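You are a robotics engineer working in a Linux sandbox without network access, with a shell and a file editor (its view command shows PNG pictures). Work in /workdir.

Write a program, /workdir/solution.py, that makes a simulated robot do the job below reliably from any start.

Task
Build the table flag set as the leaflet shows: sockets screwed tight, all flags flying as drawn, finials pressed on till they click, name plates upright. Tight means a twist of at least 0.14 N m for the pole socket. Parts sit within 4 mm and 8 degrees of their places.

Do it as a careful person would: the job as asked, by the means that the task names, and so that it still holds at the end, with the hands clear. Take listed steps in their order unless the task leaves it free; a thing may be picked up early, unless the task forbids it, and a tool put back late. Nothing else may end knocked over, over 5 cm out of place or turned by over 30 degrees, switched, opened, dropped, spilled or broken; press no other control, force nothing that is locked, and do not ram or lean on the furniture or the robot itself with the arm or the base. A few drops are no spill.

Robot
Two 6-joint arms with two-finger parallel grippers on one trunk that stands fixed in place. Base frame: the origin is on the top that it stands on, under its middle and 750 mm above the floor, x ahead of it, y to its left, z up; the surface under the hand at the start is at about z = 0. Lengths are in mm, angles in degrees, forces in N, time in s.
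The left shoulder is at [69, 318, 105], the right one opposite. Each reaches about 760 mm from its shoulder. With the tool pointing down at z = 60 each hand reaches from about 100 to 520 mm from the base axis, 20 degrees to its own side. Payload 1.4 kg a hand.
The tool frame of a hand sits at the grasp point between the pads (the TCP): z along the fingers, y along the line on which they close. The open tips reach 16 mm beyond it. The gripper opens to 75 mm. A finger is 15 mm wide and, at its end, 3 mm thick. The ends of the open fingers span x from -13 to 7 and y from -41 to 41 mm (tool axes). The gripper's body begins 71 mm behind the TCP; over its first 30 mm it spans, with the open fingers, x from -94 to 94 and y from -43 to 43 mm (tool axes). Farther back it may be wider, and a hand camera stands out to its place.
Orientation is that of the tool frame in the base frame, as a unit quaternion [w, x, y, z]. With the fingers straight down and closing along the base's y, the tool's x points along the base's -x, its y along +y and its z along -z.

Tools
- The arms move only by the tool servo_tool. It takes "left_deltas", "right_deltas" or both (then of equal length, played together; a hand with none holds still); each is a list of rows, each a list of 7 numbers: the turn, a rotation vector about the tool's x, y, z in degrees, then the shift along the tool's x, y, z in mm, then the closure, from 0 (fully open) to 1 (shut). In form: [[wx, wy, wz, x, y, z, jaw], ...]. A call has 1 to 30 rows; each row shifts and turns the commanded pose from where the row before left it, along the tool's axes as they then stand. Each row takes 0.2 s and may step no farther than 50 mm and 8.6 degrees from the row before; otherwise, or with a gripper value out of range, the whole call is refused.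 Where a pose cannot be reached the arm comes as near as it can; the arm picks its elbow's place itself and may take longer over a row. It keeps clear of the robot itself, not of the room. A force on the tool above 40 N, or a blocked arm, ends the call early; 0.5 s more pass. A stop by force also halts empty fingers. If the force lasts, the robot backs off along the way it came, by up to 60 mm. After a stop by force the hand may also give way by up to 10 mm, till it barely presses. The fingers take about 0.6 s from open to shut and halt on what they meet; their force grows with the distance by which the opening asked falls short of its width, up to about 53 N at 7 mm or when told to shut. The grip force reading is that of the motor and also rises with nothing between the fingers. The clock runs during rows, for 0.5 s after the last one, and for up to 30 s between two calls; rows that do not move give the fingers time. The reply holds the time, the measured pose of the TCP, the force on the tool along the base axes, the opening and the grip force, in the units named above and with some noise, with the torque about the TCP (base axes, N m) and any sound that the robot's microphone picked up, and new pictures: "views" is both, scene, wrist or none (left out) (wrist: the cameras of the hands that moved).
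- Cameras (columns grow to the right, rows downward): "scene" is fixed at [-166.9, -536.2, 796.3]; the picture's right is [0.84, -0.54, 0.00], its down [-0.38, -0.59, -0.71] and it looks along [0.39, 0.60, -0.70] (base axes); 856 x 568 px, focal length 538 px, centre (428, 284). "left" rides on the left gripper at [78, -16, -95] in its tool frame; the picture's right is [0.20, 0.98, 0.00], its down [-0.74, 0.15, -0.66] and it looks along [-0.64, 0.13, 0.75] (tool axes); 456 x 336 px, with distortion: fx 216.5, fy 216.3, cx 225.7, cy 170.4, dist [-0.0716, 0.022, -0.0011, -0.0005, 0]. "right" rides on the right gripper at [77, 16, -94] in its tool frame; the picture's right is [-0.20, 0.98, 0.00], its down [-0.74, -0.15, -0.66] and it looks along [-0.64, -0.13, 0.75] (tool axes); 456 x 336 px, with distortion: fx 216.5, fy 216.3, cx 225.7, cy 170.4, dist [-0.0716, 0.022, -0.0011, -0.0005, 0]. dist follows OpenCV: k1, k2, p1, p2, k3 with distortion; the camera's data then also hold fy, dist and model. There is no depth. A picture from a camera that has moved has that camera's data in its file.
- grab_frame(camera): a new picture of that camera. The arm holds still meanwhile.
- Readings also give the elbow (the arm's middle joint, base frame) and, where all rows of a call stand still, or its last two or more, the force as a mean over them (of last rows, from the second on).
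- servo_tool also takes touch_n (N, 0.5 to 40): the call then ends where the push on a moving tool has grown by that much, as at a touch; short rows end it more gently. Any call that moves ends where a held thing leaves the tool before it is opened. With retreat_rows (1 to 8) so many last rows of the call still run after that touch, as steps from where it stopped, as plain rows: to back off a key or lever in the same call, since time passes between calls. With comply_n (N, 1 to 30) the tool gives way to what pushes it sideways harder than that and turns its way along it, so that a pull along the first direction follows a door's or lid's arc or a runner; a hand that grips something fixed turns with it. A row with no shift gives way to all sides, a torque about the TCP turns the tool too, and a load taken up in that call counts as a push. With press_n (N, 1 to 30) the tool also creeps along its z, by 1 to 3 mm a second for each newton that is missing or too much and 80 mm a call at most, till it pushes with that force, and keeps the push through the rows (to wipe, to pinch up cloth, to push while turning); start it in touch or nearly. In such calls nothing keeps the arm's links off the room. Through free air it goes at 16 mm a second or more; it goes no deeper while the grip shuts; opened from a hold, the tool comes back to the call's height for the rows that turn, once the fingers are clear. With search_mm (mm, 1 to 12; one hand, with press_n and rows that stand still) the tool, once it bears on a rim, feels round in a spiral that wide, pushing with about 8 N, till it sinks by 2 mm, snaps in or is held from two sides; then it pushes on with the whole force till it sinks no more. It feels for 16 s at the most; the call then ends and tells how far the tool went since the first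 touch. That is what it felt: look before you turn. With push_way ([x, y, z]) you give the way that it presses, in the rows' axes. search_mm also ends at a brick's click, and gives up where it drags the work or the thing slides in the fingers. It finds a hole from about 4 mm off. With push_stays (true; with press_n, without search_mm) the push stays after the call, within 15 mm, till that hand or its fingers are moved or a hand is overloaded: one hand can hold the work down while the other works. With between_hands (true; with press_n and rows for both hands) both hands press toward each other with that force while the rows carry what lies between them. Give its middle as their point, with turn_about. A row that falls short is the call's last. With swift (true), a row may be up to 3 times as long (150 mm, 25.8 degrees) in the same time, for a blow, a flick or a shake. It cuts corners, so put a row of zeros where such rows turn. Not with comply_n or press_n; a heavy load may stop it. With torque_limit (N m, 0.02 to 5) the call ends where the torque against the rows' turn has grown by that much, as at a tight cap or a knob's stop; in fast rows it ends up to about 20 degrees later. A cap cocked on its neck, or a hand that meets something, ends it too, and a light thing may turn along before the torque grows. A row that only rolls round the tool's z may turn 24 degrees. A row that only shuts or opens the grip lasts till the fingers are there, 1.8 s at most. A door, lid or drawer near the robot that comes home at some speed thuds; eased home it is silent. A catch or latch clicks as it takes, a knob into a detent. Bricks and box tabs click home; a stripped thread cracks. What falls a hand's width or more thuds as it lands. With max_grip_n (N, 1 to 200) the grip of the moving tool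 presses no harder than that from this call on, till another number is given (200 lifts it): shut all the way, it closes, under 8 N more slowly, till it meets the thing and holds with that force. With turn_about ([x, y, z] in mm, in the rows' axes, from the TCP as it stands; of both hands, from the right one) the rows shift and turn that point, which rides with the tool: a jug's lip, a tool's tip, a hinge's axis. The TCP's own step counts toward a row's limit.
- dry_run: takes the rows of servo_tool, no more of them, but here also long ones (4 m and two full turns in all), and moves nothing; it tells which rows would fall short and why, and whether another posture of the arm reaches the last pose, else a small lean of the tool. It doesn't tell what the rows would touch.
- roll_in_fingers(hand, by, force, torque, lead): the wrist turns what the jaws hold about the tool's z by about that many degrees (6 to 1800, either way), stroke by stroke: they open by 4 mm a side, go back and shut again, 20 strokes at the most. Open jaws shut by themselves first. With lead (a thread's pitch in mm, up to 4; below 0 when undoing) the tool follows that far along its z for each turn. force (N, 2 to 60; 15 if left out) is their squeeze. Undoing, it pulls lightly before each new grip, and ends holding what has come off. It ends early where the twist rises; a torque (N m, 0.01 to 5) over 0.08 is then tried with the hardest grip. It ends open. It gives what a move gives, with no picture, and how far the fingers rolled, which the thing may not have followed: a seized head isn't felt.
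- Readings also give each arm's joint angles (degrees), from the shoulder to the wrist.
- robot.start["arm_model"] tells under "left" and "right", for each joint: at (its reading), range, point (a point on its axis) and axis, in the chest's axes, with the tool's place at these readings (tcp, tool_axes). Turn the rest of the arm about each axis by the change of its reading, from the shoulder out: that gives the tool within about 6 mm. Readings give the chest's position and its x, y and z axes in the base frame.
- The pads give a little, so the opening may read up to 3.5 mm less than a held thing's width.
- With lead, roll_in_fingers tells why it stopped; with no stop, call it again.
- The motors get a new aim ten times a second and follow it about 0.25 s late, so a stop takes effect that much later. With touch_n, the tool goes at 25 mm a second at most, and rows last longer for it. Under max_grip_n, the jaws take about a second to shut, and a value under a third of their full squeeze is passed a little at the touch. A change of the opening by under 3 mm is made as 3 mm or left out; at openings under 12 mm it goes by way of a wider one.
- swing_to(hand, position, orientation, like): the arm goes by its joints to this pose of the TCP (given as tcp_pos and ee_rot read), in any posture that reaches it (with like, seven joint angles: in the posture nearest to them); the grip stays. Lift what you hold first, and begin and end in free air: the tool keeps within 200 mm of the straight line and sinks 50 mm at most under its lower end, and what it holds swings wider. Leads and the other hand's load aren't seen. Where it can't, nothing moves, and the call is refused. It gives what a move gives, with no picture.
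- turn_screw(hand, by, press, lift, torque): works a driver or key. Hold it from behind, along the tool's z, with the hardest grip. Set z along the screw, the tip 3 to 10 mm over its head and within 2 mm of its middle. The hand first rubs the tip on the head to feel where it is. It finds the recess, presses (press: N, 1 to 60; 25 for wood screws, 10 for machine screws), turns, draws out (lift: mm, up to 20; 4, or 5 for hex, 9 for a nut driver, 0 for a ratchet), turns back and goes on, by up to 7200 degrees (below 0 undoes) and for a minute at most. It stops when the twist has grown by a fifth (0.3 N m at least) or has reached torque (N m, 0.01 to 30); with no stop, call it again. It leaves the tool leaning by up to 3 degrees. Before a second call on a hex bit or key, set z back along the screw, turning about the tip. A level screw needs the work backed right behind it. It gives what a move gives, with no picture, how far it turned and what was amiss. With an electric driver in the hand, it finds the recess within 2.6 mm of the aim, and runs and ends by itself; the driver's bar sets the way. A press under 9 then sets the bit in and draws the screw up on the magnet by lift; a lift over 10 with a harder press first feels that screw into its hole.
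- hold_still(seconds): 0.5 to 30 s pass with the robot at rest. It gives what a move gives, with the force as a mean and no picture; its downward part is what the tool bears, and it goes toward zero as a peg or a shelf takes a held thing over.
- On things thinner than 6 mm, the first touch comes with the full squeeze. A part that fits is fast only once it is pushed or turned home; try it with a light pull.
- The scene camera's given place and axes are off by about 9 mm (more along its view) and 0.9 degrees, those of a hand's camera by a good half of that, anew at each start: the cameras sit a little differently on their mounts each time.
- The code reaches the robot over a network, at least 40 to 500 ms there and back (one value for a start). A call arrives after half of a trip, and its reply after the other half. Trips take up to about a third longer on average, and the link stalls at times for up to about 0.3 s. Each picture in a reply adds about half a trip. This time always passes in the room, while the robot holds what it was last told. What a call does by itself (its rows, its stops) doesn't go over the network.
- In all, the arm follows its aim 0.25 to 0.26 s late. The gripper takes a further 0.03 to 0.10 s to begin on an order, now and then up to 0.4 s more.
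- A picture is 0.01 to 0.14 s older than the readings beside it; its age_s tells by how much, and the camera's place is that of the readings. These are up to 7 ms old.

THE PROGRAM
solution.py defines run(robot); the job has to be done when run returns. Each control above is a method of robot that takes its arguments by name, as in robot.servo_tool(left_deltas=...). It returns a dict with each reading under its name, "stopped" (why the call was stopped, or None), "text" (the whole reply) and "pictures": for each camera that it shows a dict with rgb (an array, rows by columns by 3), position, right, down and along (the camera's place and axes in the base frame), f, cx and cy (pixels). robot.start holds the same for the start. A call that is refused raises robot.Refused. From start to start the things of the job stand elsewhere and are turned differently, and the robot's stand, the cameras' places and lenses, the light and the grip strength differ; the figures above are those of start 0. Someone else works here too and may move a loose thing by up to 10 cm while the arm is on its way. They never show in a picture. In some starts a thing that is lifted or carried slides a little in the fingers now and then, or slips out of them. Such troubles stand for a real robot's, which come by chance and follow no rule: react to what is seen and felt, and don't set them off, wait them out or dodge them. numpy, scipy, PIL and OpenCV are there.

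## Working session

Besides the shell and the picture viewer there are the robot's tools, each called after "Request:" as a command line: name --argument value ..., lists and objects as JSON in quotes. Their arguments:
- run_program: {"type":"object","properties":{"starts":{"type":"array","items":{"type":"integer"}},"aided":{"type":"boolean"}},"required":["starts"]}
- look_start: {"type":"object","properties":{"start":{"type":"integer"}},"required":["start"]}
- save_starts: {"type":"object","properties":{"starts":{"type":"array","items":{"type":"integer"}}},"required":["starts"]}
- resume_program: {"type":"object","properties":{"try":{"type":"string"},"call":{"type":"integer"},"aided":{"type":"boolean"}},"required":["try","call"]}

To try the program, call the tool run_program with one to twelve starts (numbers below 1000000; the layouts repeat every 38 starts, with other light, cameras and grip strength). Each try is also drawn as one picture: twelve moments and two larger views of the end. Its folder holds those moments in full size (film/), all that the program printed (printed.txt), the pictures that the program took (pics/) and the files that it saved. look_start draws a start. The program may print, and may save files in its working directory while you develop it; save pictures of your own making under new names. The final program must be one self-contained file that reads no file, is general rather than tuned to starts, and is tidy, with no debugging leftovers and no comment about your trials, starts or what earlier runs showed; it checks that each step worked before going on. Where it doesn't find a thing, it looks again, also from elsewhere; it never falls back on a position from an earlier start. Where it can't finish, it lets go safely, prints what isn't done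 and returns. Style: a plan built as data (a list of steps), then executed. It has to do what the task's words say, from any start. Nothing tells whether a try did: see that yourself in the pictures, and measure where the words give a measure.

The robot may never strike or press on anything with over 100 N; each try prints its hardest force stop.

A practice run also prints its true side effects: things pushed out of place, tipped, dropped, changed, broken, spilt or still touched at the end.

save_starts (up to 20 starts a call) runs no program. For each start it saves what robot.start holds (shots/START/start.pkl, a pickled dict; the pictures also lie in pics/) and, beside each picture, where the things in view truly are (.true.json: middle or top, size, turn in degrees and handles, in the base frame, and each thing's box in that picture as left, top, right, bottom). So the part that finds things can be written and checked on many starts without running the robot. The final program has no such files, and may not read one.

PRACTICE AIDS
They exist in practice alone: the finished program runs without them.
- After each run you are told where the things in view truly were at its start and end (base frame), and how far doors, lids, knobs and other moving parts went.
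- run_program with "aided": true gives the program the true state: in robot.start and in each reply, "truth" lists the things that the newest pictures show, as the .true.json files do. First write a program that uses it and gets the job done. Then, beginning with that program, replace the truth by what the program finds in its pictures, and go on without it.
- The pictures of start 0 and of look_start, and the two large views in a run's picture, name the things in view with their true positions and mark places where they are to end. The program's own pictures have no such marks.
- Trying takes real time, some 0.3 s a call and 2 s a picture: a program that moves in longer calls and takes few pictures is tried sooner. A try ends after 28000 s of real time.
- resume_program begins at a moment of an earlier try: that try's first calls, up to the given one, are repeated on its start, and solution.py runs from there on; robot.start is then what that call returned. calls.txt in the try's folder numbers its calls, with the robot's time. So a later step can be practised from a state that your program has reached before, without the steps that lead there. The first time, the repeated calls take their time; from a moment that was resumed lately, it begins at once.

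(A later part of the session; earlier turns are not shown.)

```bash
cd /workdir && sed -n 284,345p src/l_handling.py; sed -n 1,60p src/n_sockets.py; grep -n "GUARDED" -A3 src/b_shapes.py | cut -c1-200; grep -n "^JOINT_LOW\|JOINT_HIGH =" src/*.py
```

```text
def set_down(cell, move, rise):
    arm = move.arm
    cell.go(arm, arm.solve(shift(z=rise) @ move.goal @ arm.grasp))
    check_grip(arm)
    tool = move.goal @ arm.grasp
    arm.glide(shift(z=14) @ tool, 8)
    arm.line_up(shift(z=5) @ tool, -UP, 1.5, 2)
    arm.glide(tool, 3)
    print("    set down miss", offset(arm.tool, tool))
    thing = arm.held
    let_go(arm)
    thing.pose = move.resting
    withdraw(arm)


# ---------------------------------------------------------------- pushing with a fingertip

POKES = np.array([turn(Z, towards) @ turn(Y, 180 - tilt) @ turn(Z, roll)
                  for towards in range(0, 360, 20) for tilt in (10, 20, 30, 42, 55) for roll in range(0, 360, 30)])
POKE_RISE, SHOVE = 25.0, 45.0


def touching_poses(faces, postures, dip):
    """For each posture of the shut fingers, the tool's poses as their tips touch upright faces, dipped that far below the top.

    A face's frame sits on its top edge, and its y points the way of the push."""
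    tips = moved_balls(postures, SHUT_FINGERS)
    sunk = -dip - (tips[..., 2] - tips[..., 3]).min(-1)
    tips[..., 2] += sunk[:, None]
    dipped = np.sqrt(np.maximum(tips[..., 3] ** 2 - np.maximum(tips[..., 2], 0) ** 2, 0))
    along, ahead = faces[:, :3, X], faces[:, :3, Y]
    reach = np.where(dipped[..., None] > 0, tips[..., :3] @ ahead.T + dipped[..., None], -np.inf).max(1) + 0.6
    middle = np.average(tips[..., :3], 1, np.broadcast_to(dipped[..., None], tips[..., :3].shape)) @ along.T
    return pose(postures[:, None, :3, :3], faces[:, :3, 3] - middle[..., None] * along - reach[..., None] * ahead + sunk[:, None, None] * UP)


def best_poke(space, paths, most):
    """The cost and the posture of the best of these paths of the tool; only the so many that are easiest to reach are looked at."""
    costs = (180 - lean(paths[:, 0])) / 25 + reach_costs(space.arm, paths.reshape(-1, 4, 4), POKE_RISE).reshape(paths.shape[:2]).max(1)
    paths, costs = cheap_first(paths, costs, most)
    for tools in np.swapaxes(paths, 0, 1):
        free = np.isfinite(costs)
        costs[free] += room_costs(space, tools[free], POKE_RISE) / paths.shape[1]
    return (costs.min(), pose(paths[costs.argmin(), 0, :3, :3])) if len(costs) else (np.inf, None)


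def poke(arm, tools):
    """Comes down to the first pose of a path, pushes along it, and leaves upward."""
    arm.glide(tools[0], 6)
    arm.follow(arm.postures(tools[1:]))
    print("    pushed", offset(arm.tool, tools[-1]))
    arm.glide(shift(*(6 * unit(tools[-2, :3, 3] - tools[-1, :3, 3]) + 2 * UP)) @ arm.tool, 4)
    arm.glide(shift(z=POKE_RISE) @ arm.tool, 8)
    withdraw(arm, 22)


def best_shove(cell, errand):
    """An arm, a path of its tool and the way that a thing then goes, for a push to where it is easier to take.

    A flag that stands on its head is pushed near its top, to tip it over."""
    thing, others, choices = errand.thing, cell.others(errand.thing), []
    body = carry(thing.pose, thing.kind.solids[0].corners)


# ---------------------------------------------------------------- sockets

ROUND = np.arange(0, 360, 15)
SOCKET_GRIPS = Grips(SOCKET, 17.3, 31, 25, lambda x, height, tilt, depth: ((height - 29) / 7) ** 2 + (tilt / 60) ** 2 + ((depth - 6) / 7) ** 2
                     + 4 * ramp(height - overhang(90 - np.abs(tilt), depth), 20.5, 14.5),
                     [0], (22, 26, 30, 34), ROUND, np.arange(-135, 136, 7.5), (2, 6, 9.5, 12.5))
FLANGE_GRIPS = Grips(SOCKET, 27, 36, 25, lambda x, height, tilt, depth: 3 + ((depth - 6) / 7) ** 2,
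                     [0], [7], ROUND, np.arange(-135, 136, 7.5), (6, 9.5, 12.5))
SOCKET_END_GRIPS = Grips(SOCKET, 38, 50, 25, lambda x, height, tilt, depth: 2 + ((depth - 6) / 7) ** 2,
                         [0], [0], (0, 180), np.arange(-180, 180, 7.5), (2, 6, 9.5), shift(z=19) @ turn(X, 90))
SOCKET_RESTS = ((SOCKET.rests[0], (0, 8, -8, 15, -15, 22, -22, 28, -28)), (SOCKET.rests[1], LYING_LEANS))
SOCKET_SEATED = 22.0
STROKE_STEP, STROKE_OPENING = 7.5, 36.0
THREAD_TURNS = 5.3
TIGHT = 0.24  # N m, well above what is asked


def socket_errand(cell, socket, k):
    def move(arm, grips, grasps, costs):
        fit = (lean(grasps) > 115) & (grips is SOCKET_GRIPS)
        return cheapest_move(cell, arm, socket, grips, grasps[fit], costs[fit], all_round(seat(cell, STUDS[k], SOCKET_SEATED)), 0, LIFT)

    return Errand(socket, (SOCKET_GRIPS, SOCKET_END_GRIPS, FLANGE_GRIPS), LOW_LIFT, move, SOCKET_RESTS)


def place_socket(cell, k):
    move = fetch(cell, SOCKET, socket_errand, k)
    socket = move.arm.held
    move.goal = seat(cell, STUDS[k], SOCKET_SEATED) @ turn(Z, heading(inverse(cell.base.pose) @ move.goal))
    Insertion(cell, move, cell.base, STUD_TOP + 1.5 - SOCKET_SEATED, (1.4, 1.4), 7).run()
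    push(move.arm, 4)
    print("    pushed to", (inverse(seat(cell, STUDS[k], 0)) @ socket.pose)[:3, 3])
    let_go(move.arm)
    socket.pose, cell.mounted[SOCKET, k] = seat(cell, STUDS[k], SOCKET_SEATED + 2), socket
    withdraw(move.arm, 30)


def best_stroke(cell, socket):
    """The arm, and the tool's poses in the socket's frame, for a long clockwise stroke with the tool near upright."""
    choices = []
    for arm, tilt in itertools.product(cell.arms, (0, 12, -12, 25, -25, 40, 55)):
        grasps = turn(Z, np.arange(720, 0, -STROKE_STEP)) @ shift(z=35) @ turn(Y, 180 - tilt) @ shift(2.5, 0, -6)
        tools = socket.pose @ grasps
        costs = reach_costs(arm, tools, 10)
        near = np.isfinite(costs)
        costs[near] += room_costs(cell.space(arm, work_hand(arm, STROKE_OPENING), [socket]), tools[near], 10)
        for rows, first in itertools.product(range(5, 28, 2), range(len(grasps) // 2)):
            choices.append((60 / rows + abs(tilt) / 12 + 0.6 * costs[first:first + rows].mean(), arm, grasps[first:first + rows]))
    cost, arm, grasps = min(choices, key=lambda choice: choice[0])
    if not np.isfinite(cost):
        raise Trouble("no hand gets round the socket")
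    return arm, grasps


def screw_socket(cell, k):
    """Turns the socket stroke by stroke till it seats, and on with the hardest grip till strokes end early at a high twist, again and again."""
    socket = cell.mounted[SOCKET, k]
    arm, grasps = best_stroke(cell, socket)
141:GUARDED_HULL = np.array([(-10, 33, 4, 23), (-10, -33, 4, 23), (-10, 37, -61, 31), (-10, -37, -61, 31), (-55, 0, -64, 66)])
142:GUARDED_FEET = np.array([(60, 300 * side + y, 10, 48) for side in (1, -1) for y in (-72, -36, 0, 36, 72)])
143-LINK_BALLS = (np.array([(0, 0, -75, 50), (5, 0, -35, 46), (20, 0, 0, 48)]),
144-              np.array([(0, 0, z, 38) for z in (50, 95, 140, 185, 225)] + [(0, 0, 264, 48)]),
145-              np.array([(-35, 0, 35, 42)] + [(-60, 0, z, 33) for z in (75, 115, 155, 195)] + [(-60, 0, 245, 38)]),
src/a_geometry.py:116:JOINT_LOW = np.array([-148, -88, 2, -88, -82, -118.0])
src/a_geometry.py:117:JOINT_HIGH = np.array([148, 118, 175, 88, 82, 118.0])
```

```bash
cd /workdir && ls runs | grep -E "start(3|41|79)$"; grep -h -m3 -A6 "^## screw" runs/042_start79/out.txt | grep -E "socket scores|move:|##|shove" | cut -c1-150; cat > t152.py <<'E'
from off import *
import pickle
cell=load('051_start117',320)
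for t in cell.things: print(t.kind.name,t.middle(),round(float(heading(t.pose))),round(float(lean(t.pose))))
s=cell.loose(SOCKET)[0]; s.pose=ready_pose(cell,s); print(s.pose, len(s.missed), [len(a.shunned) for a in cell.arms])
e=socket_errand(cell,s,1)
for clear in (0,1):
    if clear:
        s.missed=()
        for a in cell.arms: a.shunned=[]
    for arm,grips,grasps,costs in holds(cell,e,s): print(clear,arm.name,grips.width,len(grasps),costs[:3])
    m=next_move(cell,e,s,2); print(m and (m.cost,m.arm.name,m.grasp[:3,3],m.goal[:3,3]))
    t=time.time(); c=best_shove(cell,e); print('shove',c and (c[0].name,c[2][:3,3]),time.time()-t)
log=pickle.load(open('runs/051_start117/log.pkl','rb'))['calls']
n=0
for name,k,r in log:
    if name!='dry_run': n+=1
    if 78<=n<=86: print(n,name,r.get('left_tcp_pos'),r.get('left_joint angles'),r.get('left_wrist_force'),[l[:200] for l in r['text'].split('\n') if not l.startswith(('left','right','chest','clock'))])
E
python t152.py 2>&1 | cut -c1-330
```

```text
010_start3
033_start41
042_start79
mast [-165.    0.  310.] 0 0
arm foot [ 60. 300.  10.] 0 0
arm foot [  60. -300.   10.] 0 0
leaflet [531.9  11.2 135.1] -86 60
laundry tray [406.6 454.   76.2] 1 1
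tray of leads [ 549.1 -488.2    4.8] 2 1
base [247.5 -89.7  16.8] -165 0
Chinese flag [ 364.1 -340.8   37.6] -88 1
office flag [ 389.  -236.6    7.3] -87 87
German flag [ 272.6 -382.7   11.8] 171 90
flag board [ 305.2 -385.4   16.4] 2 0
China plate [ 308.5 -475.4   22.9] 2 1
Germany plate [ 306.7 -440.6   24.4] 2 1
pole board [284.7 205.5  16.5] 2 0
pole [225.  274.3  85.8] 1 2
pole [283.  275.6  86.3] 1 1
pole [342.7 276.7  86.7] 1 0
socket [382.6 -72.7  41.3] -165 0
socket [118.3 209.7  11.9] 51 101
socket [ 179.5 -126.1   41. ] -165 0
finial [245.1 183.6  15.9] -163 84
finial [230.8 309.1  16. ] 120 87
finial [399.5 235.7   8. ] -160 84
[[ -0.1   0.9   0.4 111.2]
 [  0.2   0.4  -0.9 226.9]
 [ -1.    0.   -0.2  15.5]
 [  0.    0.    0.    1. ]] 0 [1, 0]
None
shove None 4.066667318344116
None
shove None 4.4640278816223145
78 servo_tool [198.7, 126.1, 64.1] [57.3, -41.8, 0.0, 152.6, 27.8, 102.6, 18.3] [0.3, -1.6, 1.5] []
79 servo_tool [198.7, 126.0, 64.1] [57.3, -41.8, 0.0, 152.6, 27.8, 102.6, 18.4] [0.4, -0.4, 0.7] []
80 servo_tool [208.7, 119.7, 51.8] [54.9, -37.8, 0.0, 154.3, 21.6, 100.4, 16.4] [-2.6, 0.5, 1.5] []
81 servo_tool [209.6, 118.8, 51.4] [54.7, -37.7, 0.0, 154.5, 20.9, 100.2, 16.1] [-1.1, 0.1, 1.3] []
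82 servo_tool [207.3, 119.5, 50.7] [55.0, -37.9, 0.0, 154.4, 21.7, 100.1, 16.4] [-0.1, 0.2, 1.6] []
83 servo_tool [205.1, 125.3, 50.4] [54.7, -39.0, 0.0, 154.5, 23.5, 100.3, 16.4] [-1.4, -0.7, 1.7] []
84 servo_tool [208.8, 120.8, 50.9] [54.3, -38.1, 0.0, 154.6, 21.5, 99.7, 15.8] [-2.0, 0.5, 2.1] []
84 dry_run None None None ['every row is in reach']
85 servo_tool [352.5, 148.1, 96.8] [12.8, 2.2, 0.0, 113.6, 44.7, 70.2, 40.6] [0.4, -0.9, 1.6] []
86 servo_tool [197.5, 129.3, 73.3] [55.4, -42.6, 0.0, 150.3, 31.3, 100.0, 16.8] [0.7, -2.7, 2.9] []
86 dry_run None None None ['every row is in reach']
```

```bash
cd /workdir && cat t128.py | head -20; python t128.py 051_start117:75,78,80,325,327,330 2>&1 | tail -3; ls runs/051_start117/views | tr '\n' ' '
```

```text
from vv import *
ims=[]
for a in sys.argv[1:]:
    run,cs=a.split(':')
    for c in cs.split(','):
        v=vload(run,int(c)); im=np.clip(v.rgb*v.gains*1.15,0,255).astype(np.uint8)[...,::-1].copy()
        for t in v.things:
            if t.kind in FLAGS:
                for u in trace(t.kind.solids,t.pose,v,()).pixels: cv2.circle(im,(int(u[0]*8),int(u[1]*8)),6,(0,255,0),-1,cv2.LINE_AA,3)
        im=im[::-1,::-1].copy(); cv2.putText(im,f'{run[-2:]} {c}',(3,12),0,.45,(255,255,0),1); ims.append(im)
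cv2.imwrite('v/a.png',mont(ims,3))
    d=pickle.load(open(f'/workdir/runs/{run}/views/{call:04d}.pkl','rb')); v=unpack(d); v.things=[Thing(KINDS[n],p) for n,p,h in d['things']]; v.held=next((t for t,x in zip(v.things,d['things']) if x[2]),None); return v
                  ~~~~^^^^^^^^^^^^^^^^^^^^^^^^^^^^^^^^^^^^^^^^^^^^^^^^^^
FileNotFoundError: [Errno 2] No such file or directory: '/workdir/runs/051_start117/views/0075.pkl'
0007.pkl 0009.pkl 0011.pkl 0013.pkl 0015.pkl 0017.pkl 0019.pkl 0021.pkl 0023.pkl 0025.pkl 0027.pkl 0029.pkl 0031.pkl 0033.pkl 0037.pkl 0039.pkl 0041.pkl 0043.pkl 0045.pkl 0047.pkl 0049.pkl 0051.pkl 0053.pkl 0055.pkl 0057.pkl 0059.pkl 0061.pkl 0063.pkl 0067.pkl 0071.pkl 0073.pkl 0076.pkl 0079.pkl 0090.pkl 0092.pkl 0095.pkl 0102.pkl 0104.pkl 0107.pkl 0110.pkl 0112.pkl 0116.pkl 0124.pkl 0127.pkl 0136.pkl 0139.pkl 0141.pkl 0143.pkl 0149.pkl 0151.pkl 0153.pkl 0160.pkl 0178.pkl 0194.pkl 0210.pkl 0218.pkl 0221.pkl 0223.pkl 0231.pkl 0233.pkl 0242.pkl 0244.pkl 0247.pkl 0254.pkl 0256.pkl 0258.pkl 0265.pkl 0283.pkl 0299.pkl 0315.pkl 0325.pkl 0327.pkl 0329.pkl 0332.pkl 0334.pkl 0338.pkl 0340.pkl 0342.pkl 0345.pkl 0347.pkl 
```

```bash
cd /workdir && cat > t153.py <<'E'
import pickle,glob,re,collections
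C=collections.Counter(); ex={}
for f in sorted(glob.glob('runs/04[3-8]_start*/log.pkl')):
    for name,k,r in pickle.load(open(f,'rb'))['calls']:
        for l in r['text'].split('\n'):
            if 'short' in l:
                key=(name,re.sub(r'-?[\d.]+','#',l)[:260]); C[key]+=1; ex[key]=(f,l)
for k,n in C.most_common(14): print(n,k[0],ex[k][0],ex[k][1][:420])
E
python t153.py; ls shots | tr '\n' ' '; python - <<'E'
import json,glob
for s in (3,41,79):
    for f in glob.glob(f'/workdir/shots/{s}/**/*scene.true.json',recursive=True):
        t=json.load(open(f)); t=t['things'] if isinstance(t,dict) else t
        print(s,[(x['name'][-6:],x.get('centre')) for x in t if 'socket' in x['name'] or 'base' in x['name']])
E
```

```text
130 servo_tool runs/044_start93/log.pkl right hand out of reach, approached as far as the arm can: row 18 (row 18: the arm would meet the other arm; short by 21.0 mm and 3.0 degrees)
114 dry_run runs/046_start94/log.pkl right hand would fall short: row 25, 26, 27, 28, 29, 30 (row 25: the arm would meet the other arm; short by 37.0 mm and 5.0 degrees; another posture of the arm reaches the last pose)
13 dry_run runs/048_start110/log.pkl right hand would fall short: row 23 (row 23: the arm would meet the other arm; short by 4.0 mm and 2.0 degrees; no clear posture reaches the last pose from here; it does with the tool turned by [15.0, -1.0, 3.0] degrees about the base axes)
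9 dry_run runs/046_start103/log.pkl right hand would fall short: row 19, 20, 21, 22 (row 19: the arm would meet the other arm; short by 12.0 mm and 2.0 degrees; no clear posture reaches the last pose from here; it does with the tool turned by [3.0, -8.0, -12.0] degrees about the base axes)
3 servo_tool runs/048_start109/log.pkl left hand out of reach, approached as far as the arm can: row 25 (row 25: the arm would meet the robot's body; short by 5.0 mm and 1.0 degrees)
3 dry_run runs/046_start103/log.pkl right hand would fall short: row 24, 25, 26, 27, 28, 29, 30 (row 24: the arm would meet the other arm; short by 25.0 mm and 3.0 degrees; no clear posture reaches the last pose from here; it does with the tool turned by [3.0, -8.0, -12.0] degrees about the base axes)
3 servo_tool runs/048_start109/log.pkl left hand out of reach, approached as far as the arm can: row 1 (row 1: the arm can't take that pose from this posture; short by 0.0 mm and 4.0 degrees)
3 servo_tool runs/048_start106/log.pkl right hand out of reach, approached as far as the arm can: row 1 (row 1: the arm can't take that pose from this posture; short by 0.0 mm and 5.0 degrees)
2 dry_run runs/046_start104/log.pkl right hand would fall short: row 12, 13, 14 (row 12: the arm would meet the other arm; short by 15.0 mm and 6.0 degrees; another posture of the arm reaches the last pose)
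2 dry_run runs/048_start113/log.pkl left hand would fall short: row 6, 7, 8, 9, 10 (row 6: the arm would meet the other arm; short by 8.0 mm and 1.0 degrees; another posture of the arm reaches the last pose)
2 dry_run runs/046_start94/log.pkl right hand would fall short: row 7, 8, 9, 10, 11, 12, 13, 14, 15, 16 (row 7: the arm would meet the other arm; short by 15.0 mm and 2.0 degrees; another posture of the arm reaches the last pose)
2 dry_run runs/048_start132/log.pkl right hand would fall short: row 19, 20, 21, 22, 23 (row 19: the arm would meet the other arm; short by 15.0 mm and 1.0 degrees; another posture of the arm reaches the last pose)
2 dry_run runs/046_start94/log.pkl right hand would fall short: row 2, 3, 4, 5, 22, 23, 24, 25, 26, 27, 28, 29, 30 (row 2: joint 4 at its end (1 is at the shoulder); short by 8.0 mm and 0.0 degrees; no clear posture reaches the last pose from here; it does with the tool turned by [-5.0, -3.0, -14.0] degrees about the base axes)
1 dry_run runs/043_start67/log.pkl right hand would fall short: row 25, 26, 27, 28, 29, 30 (row 25: the arm would meet the other arm; short by 14.0 mm and 2.0 degrees; no clear posture reaches the last pose from here; it does with the tool turned by [15.0, -1.0, -3.0] degrees about the base axes)
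0 1 10 11 12 13 14 15 16 17 18 19 2 20 21 22 23 24 25 26 27 28 29 3 30 31 32 33 34 35 36 37 4 5 6 7 8 9 3 [('t base', [250.0, -97.0, 17.0]), ('socket', [129.0, 206.0, 12.0]), ('socket', [243.0, 110.0, 20.0]), ('socket', [391.0, 137.0, 20.0])]
```

```bash
cd /workdir && cat > t154.py <<'E'
from off import *
cell=load('051_start117',320)
s=cell.loose(SOCKET)[0]; s.pose=ready_pose(cell,s); e=socket_errand(cell,s,1)
def parts(space,q):
    self=space; frames, body = self.arm.frames(q), self.arm.body(q)
    tool, wrist = frames[:, 6], carry(inverse(self.arm.build.root), frames[:, 4, :3, 3])
    hand, guarded = moved_balls(tool, self.hand), moved_balls(tool, GUARDED_HULL)
    rough = np.concatenate([hand[:, 2 * len(FINGER_BALLS)::2], hand[:, 2 * len(FINGER_BALLS) + len(HAND_BALLS)][:, None], moved_balls(tool, FINGER_HULL)], 1)
    return np.column_stack([gap_to_things(np.concatenate([hand, body[:, 4:]], 1), self.things),gap_between(np.concatenate([rough, body[:, 6:]], 1), self.other) - 10,
      gap_between(rough, body[:, :12]) - 4, gap_between(guarded, body[:, 2:3]), gap_between(guarded, GUARDED_FEET),gap_between(guarded, self.other[:3]) - 36,1.5 * (q[:, 2] - 25), length(wrist[:, :2]) - 60])
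print('things other ownbody ownshoulder feet othershoulder elbow wrist')
for arm in cell.arms:
  for grips in e.grips:
    tools,hand=s.pose@grips.tools,work_hand(arm,grips.opening)
    alive=np.flatnonzero((np.abs(tools[:,2,Y])<0.55)&(tools[:,2,Z]<0.2)&above_table(tools,hand))
    rc=reach_costs(arm,tools[alive],20); n0=len(alive); alive=alive[np.isfinite(rc)]
    print(arm.name,grips.width,n0,len(alive))
    if len(alive):
        sp=cell.space(arm,hand,[s]); P=parts(sp,arm.solve(tools[alive]))
        for i in np.argsort(-P.min(1))[:4]: print('   ',P[i],grips.tools[alive[i]][:3,3],'tool z',tools[alive[i]][:3,Z],'x',tools[alive[i]][:3,X],'tcp',tools[alive[i]][:3,3],'read',links(arm.stated_root,arm.build.read_joints(arm.solve(tools[alive[i]]),0))[6,:3,3])
E
python t154.py; grep -n "def space" -A14 src/i_cell.py; grep -n "arm foot" -B1 -A3 src/*.py | cut -c1-200
```

```text
things other ownbody ownshoulder feet othershoulder elbow wrist
left 17.3 202 143
    [  3.6 311.2   5.1  66.5  -0.8 289.8 153.9 184.9] [-11.9   3.2  36.3] tool z [-0.4  0.3 -0.9] x [-0.3  0.9  0.4] tcp [128.6 193.1  20.4] read [126.4 180.   17.2]
    [  3.2 263.2   6.8  74.6  -3.4 275.7 149.8 196.1] [-11.9   0.   37.9] tool z [-0.2  0.5 -0.8] x [-0.3  0.8  0.6] tcp [126.2 190.4  20.1] read [121.8 178.7  15.6]
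    [  7.8 274.4  -0.5  67.   -3.8 280.5 156.2 178.9] [-12.3   0.   36.3] tool z [-0.2  0.4 -0.9] x [-0.3  0.8  0.4] tcp [125.6 191.8  20.8] read [121.9 179.   17.3]
    [  4.3 314.2   2.3  62.5  -4.5 293.  155.1 181.1] [-11.9   3.2  32.3] tool z [-0.4  0.3 -0.9] x [-0.3  0.9  0.4] tcp [127.1 196.7  21.1] read [125.  183.6  17.9]
left 38 14 14
    [-10.3 376.5  32.3   2.7 -13.1 375.8 174.6 124.6] [-9.5  1.9 19. ] tool z [-0.4  0.  -0.9] x [-0.8 -0.4  0.4] tcp [120.7 208.7  21.2] read [125.8 196.6  21.4]
    [-13.1 385.6  34.9   7.8 -13.2 380.8 172.  135.3] [-9.2  3.1 19. ] tool z [-0.5 -0.  -0.9] x [-0.8 -0.4  0.5] tcp [121.9 209.3  20.9] read [127.1 197.9  20.2]
    [ -0.9 369.3  28.8  -1.9 -13.2 370.7 176.8 113.6] [-9.7  0.7 19. ] tool z [-0.3  0.1 -0.9] x [-0.9 -0.4  0.3] tcp [119.6 208.2  21.4] read [124.1 195.2  22.3]
    [  4.  364.1  25.5  -6.  -13.4 365.6 178.7 103.1] [-9.7 -0.6 19. ] tool z [-0.2  0.1 -1. ] x [-0.9 -0.4  0.1] tcp [118.4 207.7  21.4] read [122.  193.9  22.9]
left 27 204 104
    [  3.6 380.5 -10.6  24.8 -17.7 338.6 168.6 139.3] [-10.8   6.3   6. ] tool z [-0.5 -0.  -0.9] x [-0.4  0.9  0.2] tcp [120.  221.9  25. ] read [122.6 208.7  23.5]
    [  3.2 369.1  -4.2  33.4 -17.9 329.2 163.4 155.5] [-10.8   6.3   7.7] tool z [-0.6  0.1 -0.8] x [-0.3  0.9  0.3] tcp [120.6 220.4  24.7] read [121.8 207.5  22.1]
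    [  1.1 358.9   4.2  41.7 -18.3 320.5 158.3 170.4] [-10.7   6.2   9.3] tool z [-0.6  0.2 -0.8] x [-0.2  0.9  0.4] tcp [121.1 218.9  24.2] read [120.9 206.6  20.7]
    [  4.1 392.9 -19.8  16.1 -17.6 348.6 173.8 122.3] [-10.6   6.1   4.4] tool z [-0.5 -0.2 -0.9] x [-0.4  0.9  0.1] tcp [119.3 223.4  25.1] read [123.3 210.1  24.7]
right 17.3 202 48
    [  6.5  41.6 164.8 349.  -15.4 -16.7 106.2 370.5] [-10.3   0.   41.1] tool z [-0.2  0.6 -0.8] x [ 0.3 -0.7 -0.7] tcp [127.3 187.8  17.9] read [140.6 181.8  22.6]
    [  3.6  39.7 165.  350.4 -17.1 -18.  106.2 371.5] [-7.3  0.  40.4] tool z [-0.2  0.6 -0.8] x [ 0.3 -0.7 -0.7] tcp [126.8 189.   15.1] read [140.1 183.1  19.8]
    [  2.2  35.9 159.7 360.1 -18.7 -14.8  97.8 391.4] [-9.   2.4 30.4] tool z [-0.5  0.6 -0.6] x [ 0.1 -0.7 -0.7] tcp [125.4 198.7  18.6] read [137.7 194.   23.1]
    [  3.1  39.7 154.6 360.2 -13.9 -18.9  84.2 402.5] [-10.    2.7  37.1] tool z [-0.5  0.5 -0.7] x [ 0.2 -0.8 -0.6] tcp [128.2 192.5  18.3] read [140.4 186.6  23.5]
right 38 14 7
    [  3.7  26.6 137.5 372.1 -14.3 -29.4  44.7 434.5] [-9.2 -3.1 19. ] tool z [ 0.   0.2 -1. ] x [-0.9 -0.4 -0.1] tcp [116.1 206.9  20.9] read [131.6 200.9  29. ]
    [  3.   25.3 145.2 367.4 -14.9 -29.6  58.8 421.8] [-8.7 -4.3 19. ] tool z [ 0.2  0.3 -0.9] x [-0.9 -0.3 -0.3] tcp [115.  206.5  20.5] read [131.1 200.6  28.8]
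    [  2.9   2.1 140.5 343.5 -29.2 -33.4  65.4 404.3] [-9.5  1.9 19. ] tool z [-0.1  0.2 -1. ] x [ 0.9  0.4 -0. ] tcp [120.7 208.7  21.3] read [137.4 200.1  30.2]
    [  1.5  -3.4 147.2 341.4 -30.2 -33.6  75.2 395.8] [-9.7  0.6 19. ] tool z [ 0.   0.2 -1. ] x [0.9 0.4 0.1] tcp [119.5 208.2  21.4] read [136.6 200.   30.9]
right 27 204 32
    [ -1.3  21.4 159.5 372.6 -28.7 -29.2  91.9 402.6] [-9.   2.4 15.4] tool z [-0.5  0.6 -0.6] x [ 0.1 -0.7 -0.7] tcp [119.8 212.3  21.5] read [132.5 207.9  26.5]
    [ -2.9  19.7 159.8 373.8 -31.6 -31.   92.  403.4] [-6.2  1.7 14.3] tool z [-0.5  0.6 -0.6] x [ 0.1 -0.7 -0.7] tcp [118.5 213.5  18.9] read [131.2 209.2  24. ]
    [ -2.8  20.9 166.5 365.7 -35.8 -31.1 109.7 375.4] [-9.3  0.  15.4] tool z [-0.3  0.7 -0.7] x [ 0.3 -0.6 -0.7] tcp [117.6 211.3  21.8] read [131.5 206.6  26.6]
    [ -1.3  17.6 153.5 379.5 -29.9 -41.   73.8 420. ] [-10.    2.7  14.1] tool z [-0.5  0.5 -0.7] x [ 0.2 -0.8 -0.6] tcp [119.6 213.4  22.7] read [132.5 207.9  28.7]
37:    def space(self, arm, hand=None, skip=(), beside=None):
38-        """The arm's room once the other arm is parked, unless that one is busy where it is, or is taken to be in the posture beside."""
39-        other = self.other(arm)
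40-        things = [thing for thing in self.things + self.zones if thing not in (*skip, *arm.load(), *other.load())]
41-        if beside is None:
42-            beside = other.joints if other is self.busy else mirrored(PARKED, other.side)
43-        return Space(arm, things, other, beside, arm.hand(max(arm.width, arm.opening)) if hand is None else hand, skip)
44-
45-    def free_arms(self):
46-        return [arm for arm in self.arms if arm.held is None]
47-
48-    def holder(self, thing):
49-        return next((arm for arm in self.arms if arm.held is thing), None)
50-
51-    def all(self, *kinds):
src/i_cell.py-11-MAST = obstacle("mast", [Solid([(x + dx, y, z) for x, z in ((0, 0), (0, 80), (-330, 620)) for dx in (-45, 45) for y in (-45, 45)])])
src/i_cell.py:12:FEET = [obstacle("arm foot", [box((-40, 40), (-102, 102), (0, 20))], shift(60, 300 * side)) for side in SIDES.values()]
src/i_cell.py-13-UNSEEN = obstacle("room not yet seen", [box((215, 600), (130, 900), (0, 185)), box((140, 600), (-900, 900), (0, 120)),
src/i_cell.py-14-                                     Solid([(x, y, z) for y in (-500, 600) for x, z in ((455, 0), (540, 330), (800, 0), (800, 330))])])
src/i_cell.py-15-
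```

```bash
cd /workdir && ls && cmp solution.py solution_049.py && wc -l solution.py src/*.py && ls runs | tail -30
```

```text
D.py
S.py
__pycache__
al.py
ba.py
build.py
cal0.py
ck.py
cl.py
dev.py
dv.py
e1.py
e13.py
e14.py
e15.py
e16.py
e17.py
e18.py
e19.py
e2.py
e20.py
e21.py
e22.py
e23.py
e24.py
e25.py
e26.py
e27.py
e28.py
e29.py
e3.py
e30.py
e31.py
e32.py
e33.py
e34.py
e35.py
e36.py
e37.py
e38.py
e4.py
e5.py
e6.py
e7.py
e8.py
e9.py
ed.py
fake.py
feas.py
final.py
fit.py
kin.py
lag.py
lc.py
lg.py
lint.py
mon.sh
mont.py
off.py
old
ortho.py
path.py
pics
runs
seg.sh
sfm.py
shapefit.py
shots
show.py
sm.py
solution.py
solution_049.py
src
src_036
src_037
src_040
src_041
src_042
src_043
src_044
src_046
src_047
src_048
src_049
start0
t10.py
t100.py
t101.py
t102.py
t103.py
t104.py
t105.py
t106.py
t107.py
t108.py
t109.py
t11.py
t110.py
t111.py
t112.py
t113.py
t114.py
t115.py
t116.py
t117.py
t118.py
t119.py
t12.py
t120.py
t121.py
t122.py
t123.py
t124.py
t125.py
t126.py
t127.py
t128.py
t129.py
t13.py
t130.py
t131.py
t132.py
t133.py
t14.py
t140.py
t141.py
t142.py
t143.py
t144.py
t15.py
t150.py
t151.py
t152.py
t153.py
t154.py
t16.py
t17.py
t18.py
t19.py
t20.py
t21.py
t22.py
t23.py
t24.py
t25.py
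t26.py
t27.py
t28.py
t29.py
t3.py
t30.py
t31.py
t32.py
t33.py
t34.py
t35.py
t36.py
t37.py
t38.py
t39.py
t4.py
t40.py
t41.py
t42.py
t43.py
t44.py
t45.py
t46.py
t47.py
t48.py
t49.py
t5.py
t50.py
t51.py
t52.py
t53.py
t54.py
t55.py
t56.py
t57.py
t58.py
t59.py
t6.py
t60.py
t61.py
t62.py
t63.py
t64.py
t65.py
t66.py
t67.py
t68.py
t69.py
t7.py
t70.py
t71.py
t72.py
t73.py
t74.py
t75.py
t76.py
t77.py
t78.py
t79.py
t8.py
t80.py
t81.py
t82.py
t83.py
t84.py
t85.py
t86.py
t87.py
t88.py
t89.py
t9.py
t90.py
t91.py
t92.py
t93.py
t94.py
t95.py
t96.py
t97.py
t98.py
t99.py
t_finger.py
t_finger2.py
t_post.py
tend.py
truth.py
tt.py
v
verify.py
vp.py
vq.py
vside.py
vv.py
x1.py
x2.py
x3.py
x4.py
x5.py
x6.py
x7.py
x8.py
x9.py
xlib.py
  3579 solution.py
   156 src/a_geometry.py
   160 src/b_shapes.py
    30 src/c_colours.py
   269 src/d_vision.py
   178 src/e_calibration.py
   241 src/f_arm.py
   112 src/g_planning.py
    52 src/h_parts.py
   275 src/h_search.py
   221 src/i_cell.py
   154 src/j_moves.py
    78 src/k_stock.py
   596 src/l_handling.py
   189 src/m_fitting.py
   106 src/n_sockets.py
   219 src/o_poles.py
   144 src/p_flags.py
   141 src/p_knots.py
    60 src/q_finials.py
   135 src/r_plates.py
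   100 src/s_plan.py
  7195 total
047_start60
047_start94
047_start98
048_start105
048_start106
048_start107
048_start108
048_start109
048_start110
048_start111
048_start113
048_start114
048_start115
048_start132
048_start136
049_start116
049_start117
049_start118
049_start119
049_start120
049_start121
049_start122
049_start123
049_start124
049_start125
049_start126
049_start127
050_start117
051_start117
051_start127
```

```bash
cd /workdir && cat src/g_planning.py
```

```text
# ---------------------------------------------------------------- keeping clear

FAR = 30.0  # clearances beyond this all count the same
TRAVEL_MARGIN = 14.0
RETREATS = ((0, 35), (40, 0), (0, 80), (40, 60), (90, 0), (0, 140), (90, 120))  # back along the fingers, and up
JOINT_WEIGHTS = np.array([1.3, 1.3, 1.1, 1, 1, 0.9])


def cheap_first(items, costs, most):
    order = np.argsort(costs)[:min(most, np.isfinite(costs).sum())]
    return items[order], costs[order]


def gap_to_things(balls, things):
    """For each set of balls (..., n, 4), the least gap to the table and the things."""
    flat = balls.reshape(-1, 4)
    gaps = np.minimum(flat[:, 2] - flat[:, 3], FAR)
    lows, highs = (flat[:, :3] - flat[:, 3:] - FAR).T.copy(), (flat[:, :3] + flat[:, 3:] + FAR).T.copy()
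    low_all, high_all = lows.min(1), highs.max(1)
    for thing in things:
        low, high = thing.bounds()
        if (low < high_all).all() and (high > low_all).all():
            near = np.flatnonzero(np.all([(lows[k] < high[k]) & (highs[k] > low[k]) for k in range(3)], 0))
            if len(near):
                gaps[near] = np.minimum(gaps[near], thing.distance(flat[near, :3]) - flat[near, 3])
    return gaps.reshape(balls.shape[:-1]).min(-1)


def gap_between(some, others):
    apart = length(some[..., :, None, :3] - others[..., None, :, :3]) - some[..., :, None, 3] - others[..., None, :, 3]
    return apart.min((-1, -2))


class Space:
    """The room that one arm has: things stand in it, and the other arm keeps still in the given posture."""

    def __init__(self, arm, things, other, other_joints, hand, skip=()):
        self.arm, self.things, self.hand = arm, things, hand
        rough = other.hand(other.width, skip)[2 * len(FINGER_BALLS) - 1:]
        self.other = np.concatenate([other.body(other_joints), moved_balls(other.frames(other_joints)[6], np.concatenate([rough, FINGER_HULL]))])

    def gaps(self, q):
        """For each posture, the least gap to what stands round the arm, and that to itself or to a posture that it must avoid."""
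        q = np.atleast_2d(q)
        if len(q) > 400:
            return np.concatenate([self.gaps(part) for part in np.array_split(q, len(q) // 300 + 1)])
        frames, body = self.arm.frames(q), self.arm.body(q)
        tool, wrist = frames[:, 6], carry(inverse(self.arm.build.root), frames[:, 4, :3, 3])
        hand, guarded = moved_balls(tool, self.hand), moved_balls(tool, GUARDED_HULL)
        rough = np.concatenate([hand[:, 2 * len(FINGER_BALLS)::2], hand[:, 2 * len(FINGER_BALLS) + len(HAND_BALLS)][:, None],
                                moved_balls(tool, FINGER_HULL)], 1)
        outer = [gap_to_things(np.concatenate([hand, body[:, 4:]], 1), self.things),
                 gap_between(np.concatenate([rough, body[:, 6:]], 1), self.other) - 10]
        own = [gap_between(rough, body[:, :12]) - 4, gap_between(guarded, body[:, 2:3]), gap_between(guarded, GUARDED_FEET),
               gap_between(guarded, self.other[:3]) - 36,
               1.5 * (q[:, 2] - 25), length(wrist[:, :2]) - 60]  # the elbow stretched; the wrist over the first joint
        shunned = [2 * (length((q - posture) * JOINT_WEIGHTS) - 10) for posture in self.arm.shunned]
        return np.column_stack([np.min(outer, 0), np.min(own + shunned, 0)])

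    def clearance(self, q):
        return self.gaps(q).min(1)

    def route(self, start, goal, margin=TRAVEL_MARGIN):
        """Postures through which the arm gets from start to goal in straight lines of its joints, or None."""
        arm, ends = self.arm, np.array([start, goal])
        end_tools, end_gaps = arm.frames(ends)[:, 6], self.gaps(ends)

        def advance(a, b):
            """How far the way from one posture to another is free."""
            line = np.linspace(a, b, int(np.abs(a - b).max() / 1.6) + 3)
            for first in range(0, len(line), 24):
                tools = arm.frames(line[first:first + 24])[:, 6]
                away = length(tools[:, None, :3, 3] - end_tools[:, :3, 3]) + 50 * length(tools[:, None, :3, Z] - end_tools[:, :3, Z])
                tight = (self.gaps(line[first:first + 24]) < np.minimum(margin, (end_gaps - 1.5 + 0.12 * away[..., None]).min(1))).any(1)
                if tight.any():
                    return line[int(0.8 * (first + tight.argmax()))]
            return b

        def grow(tree, target):
            chain = tree[length((np.array([chain[-1] for chain in tree]) - target) * JOINT_WEIGHTS).argmin()]
            longer = chain + [advance(chain[-1], target)]
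            tree += [longer] * int(np.abs(longer[-1] - chain[-1]).max() > 2)
            return longer

        def shortened(chain):
            last = next((k for k in range(len(chain) - 1, 1, -1) if advance(chain[0], chain[k]) is chain[k]), 1)
            return [chain[last]] + (shortened(chain[last:]) if last < len(chain) - 1 else [])

        if advance(start, goal) is goal:
            return [goal]
        rng, trees, routes = np.random.default_rng(0), ([[start]], [[goal]]), []
        for count in range(900):
            own, other = trees[count % 2], trees[1 - count % 2]
            root = own[rng.integers(len(own)) * (count >= 2 * len(RETREATS))][-1]
            if count < 2 * len(RETREATS) or rng.random() < 0.4:
                tool, (back, up) = arm.frames(root)[6], RETREATS[count // 2 % len(RETREATS)]
                target = arm.solve(nudge(tool, np.r_[up * UP - back * tool[:3, Z], 0, 0, 0]
                                         + rng.normal(size=6) * (count > 30) * (15, 15, 15, 8, 8, 8)))
            else:
                target = root + rng.choice([0, 0.5]) * (ends.mean(0) - root) + rng.normal(size=6) * rng.choice([8, 16, 30]) - (0, 10, 0, 5, 0, 0)
            if np.isfinite(target).all():
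                one = grow(own, np.clip(target, JOINT_LOW + arm.build.zero + 3, JOINT_HIGH + arm.build.zero - 3))
                two = grow(other, one[-1])
                if two[-1] is one[-1]:
                    routes.append(shortened((one + two[-2::-1])[::1 - count % 2 * 2]))
            if len(routes) * count > 60:
                break
        if not routes and margin > 8:
            return self.route(start, goal, margin - 3.5)
        return min(routes, key=lambda stops: (length(np.diff([start] + stops, axis=0) * JOINT_WEIGHTS) + 25).sum(), default=None)
```

Request:
look_start --start 155

```text
clock: 0.0
left_tcp_pos: [399.0, 295.2, 129.6]
left_ee_rot: [-0.001, -0.003, 1.0, -0.005]
left_wrist_force: [0.0, -1.2, -0.5]
left_wrist_torque: [0.01, -0.02, 0.04]
left_gripper_width: 75.0
left_grasp_force: 0.1
left_joint angles: [0.4, 25.2, 0.0, 72.7, 82.2, 89.4, 0.7]
left_elbow: [191.9, 298.9, 343.9]
right_tcp_pos: [396.1, -294.3, 125.0]
right_ee_rot: [-0.008, 0.001, 1.0, 0.007]
right_wrist_force: [0.1, 0.5, 0.6]
right_wrist_torque: [0.05, -0.03, -0.01]
right_gripper_width: 75.0
right_grasp_force: 0.1
right_joint angles: [0.5, 25.2, 0.0, 73.8, 81.9, 89.2, 0.6]
right_elbow: [192.2, -299.1, 344.0]
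chest position: [-0.0, -0.1, 104.9]
chest axes: [[1.0, 0.0, 0.0], [0.0, 1.0, 0.0], [0.0, 0.0, 1.0]]
pictures: runs/052_start155/pics/000_scene.png, runs/052_start155/pics/000_right.png, runs/052_start155/pics/000_left.png
```

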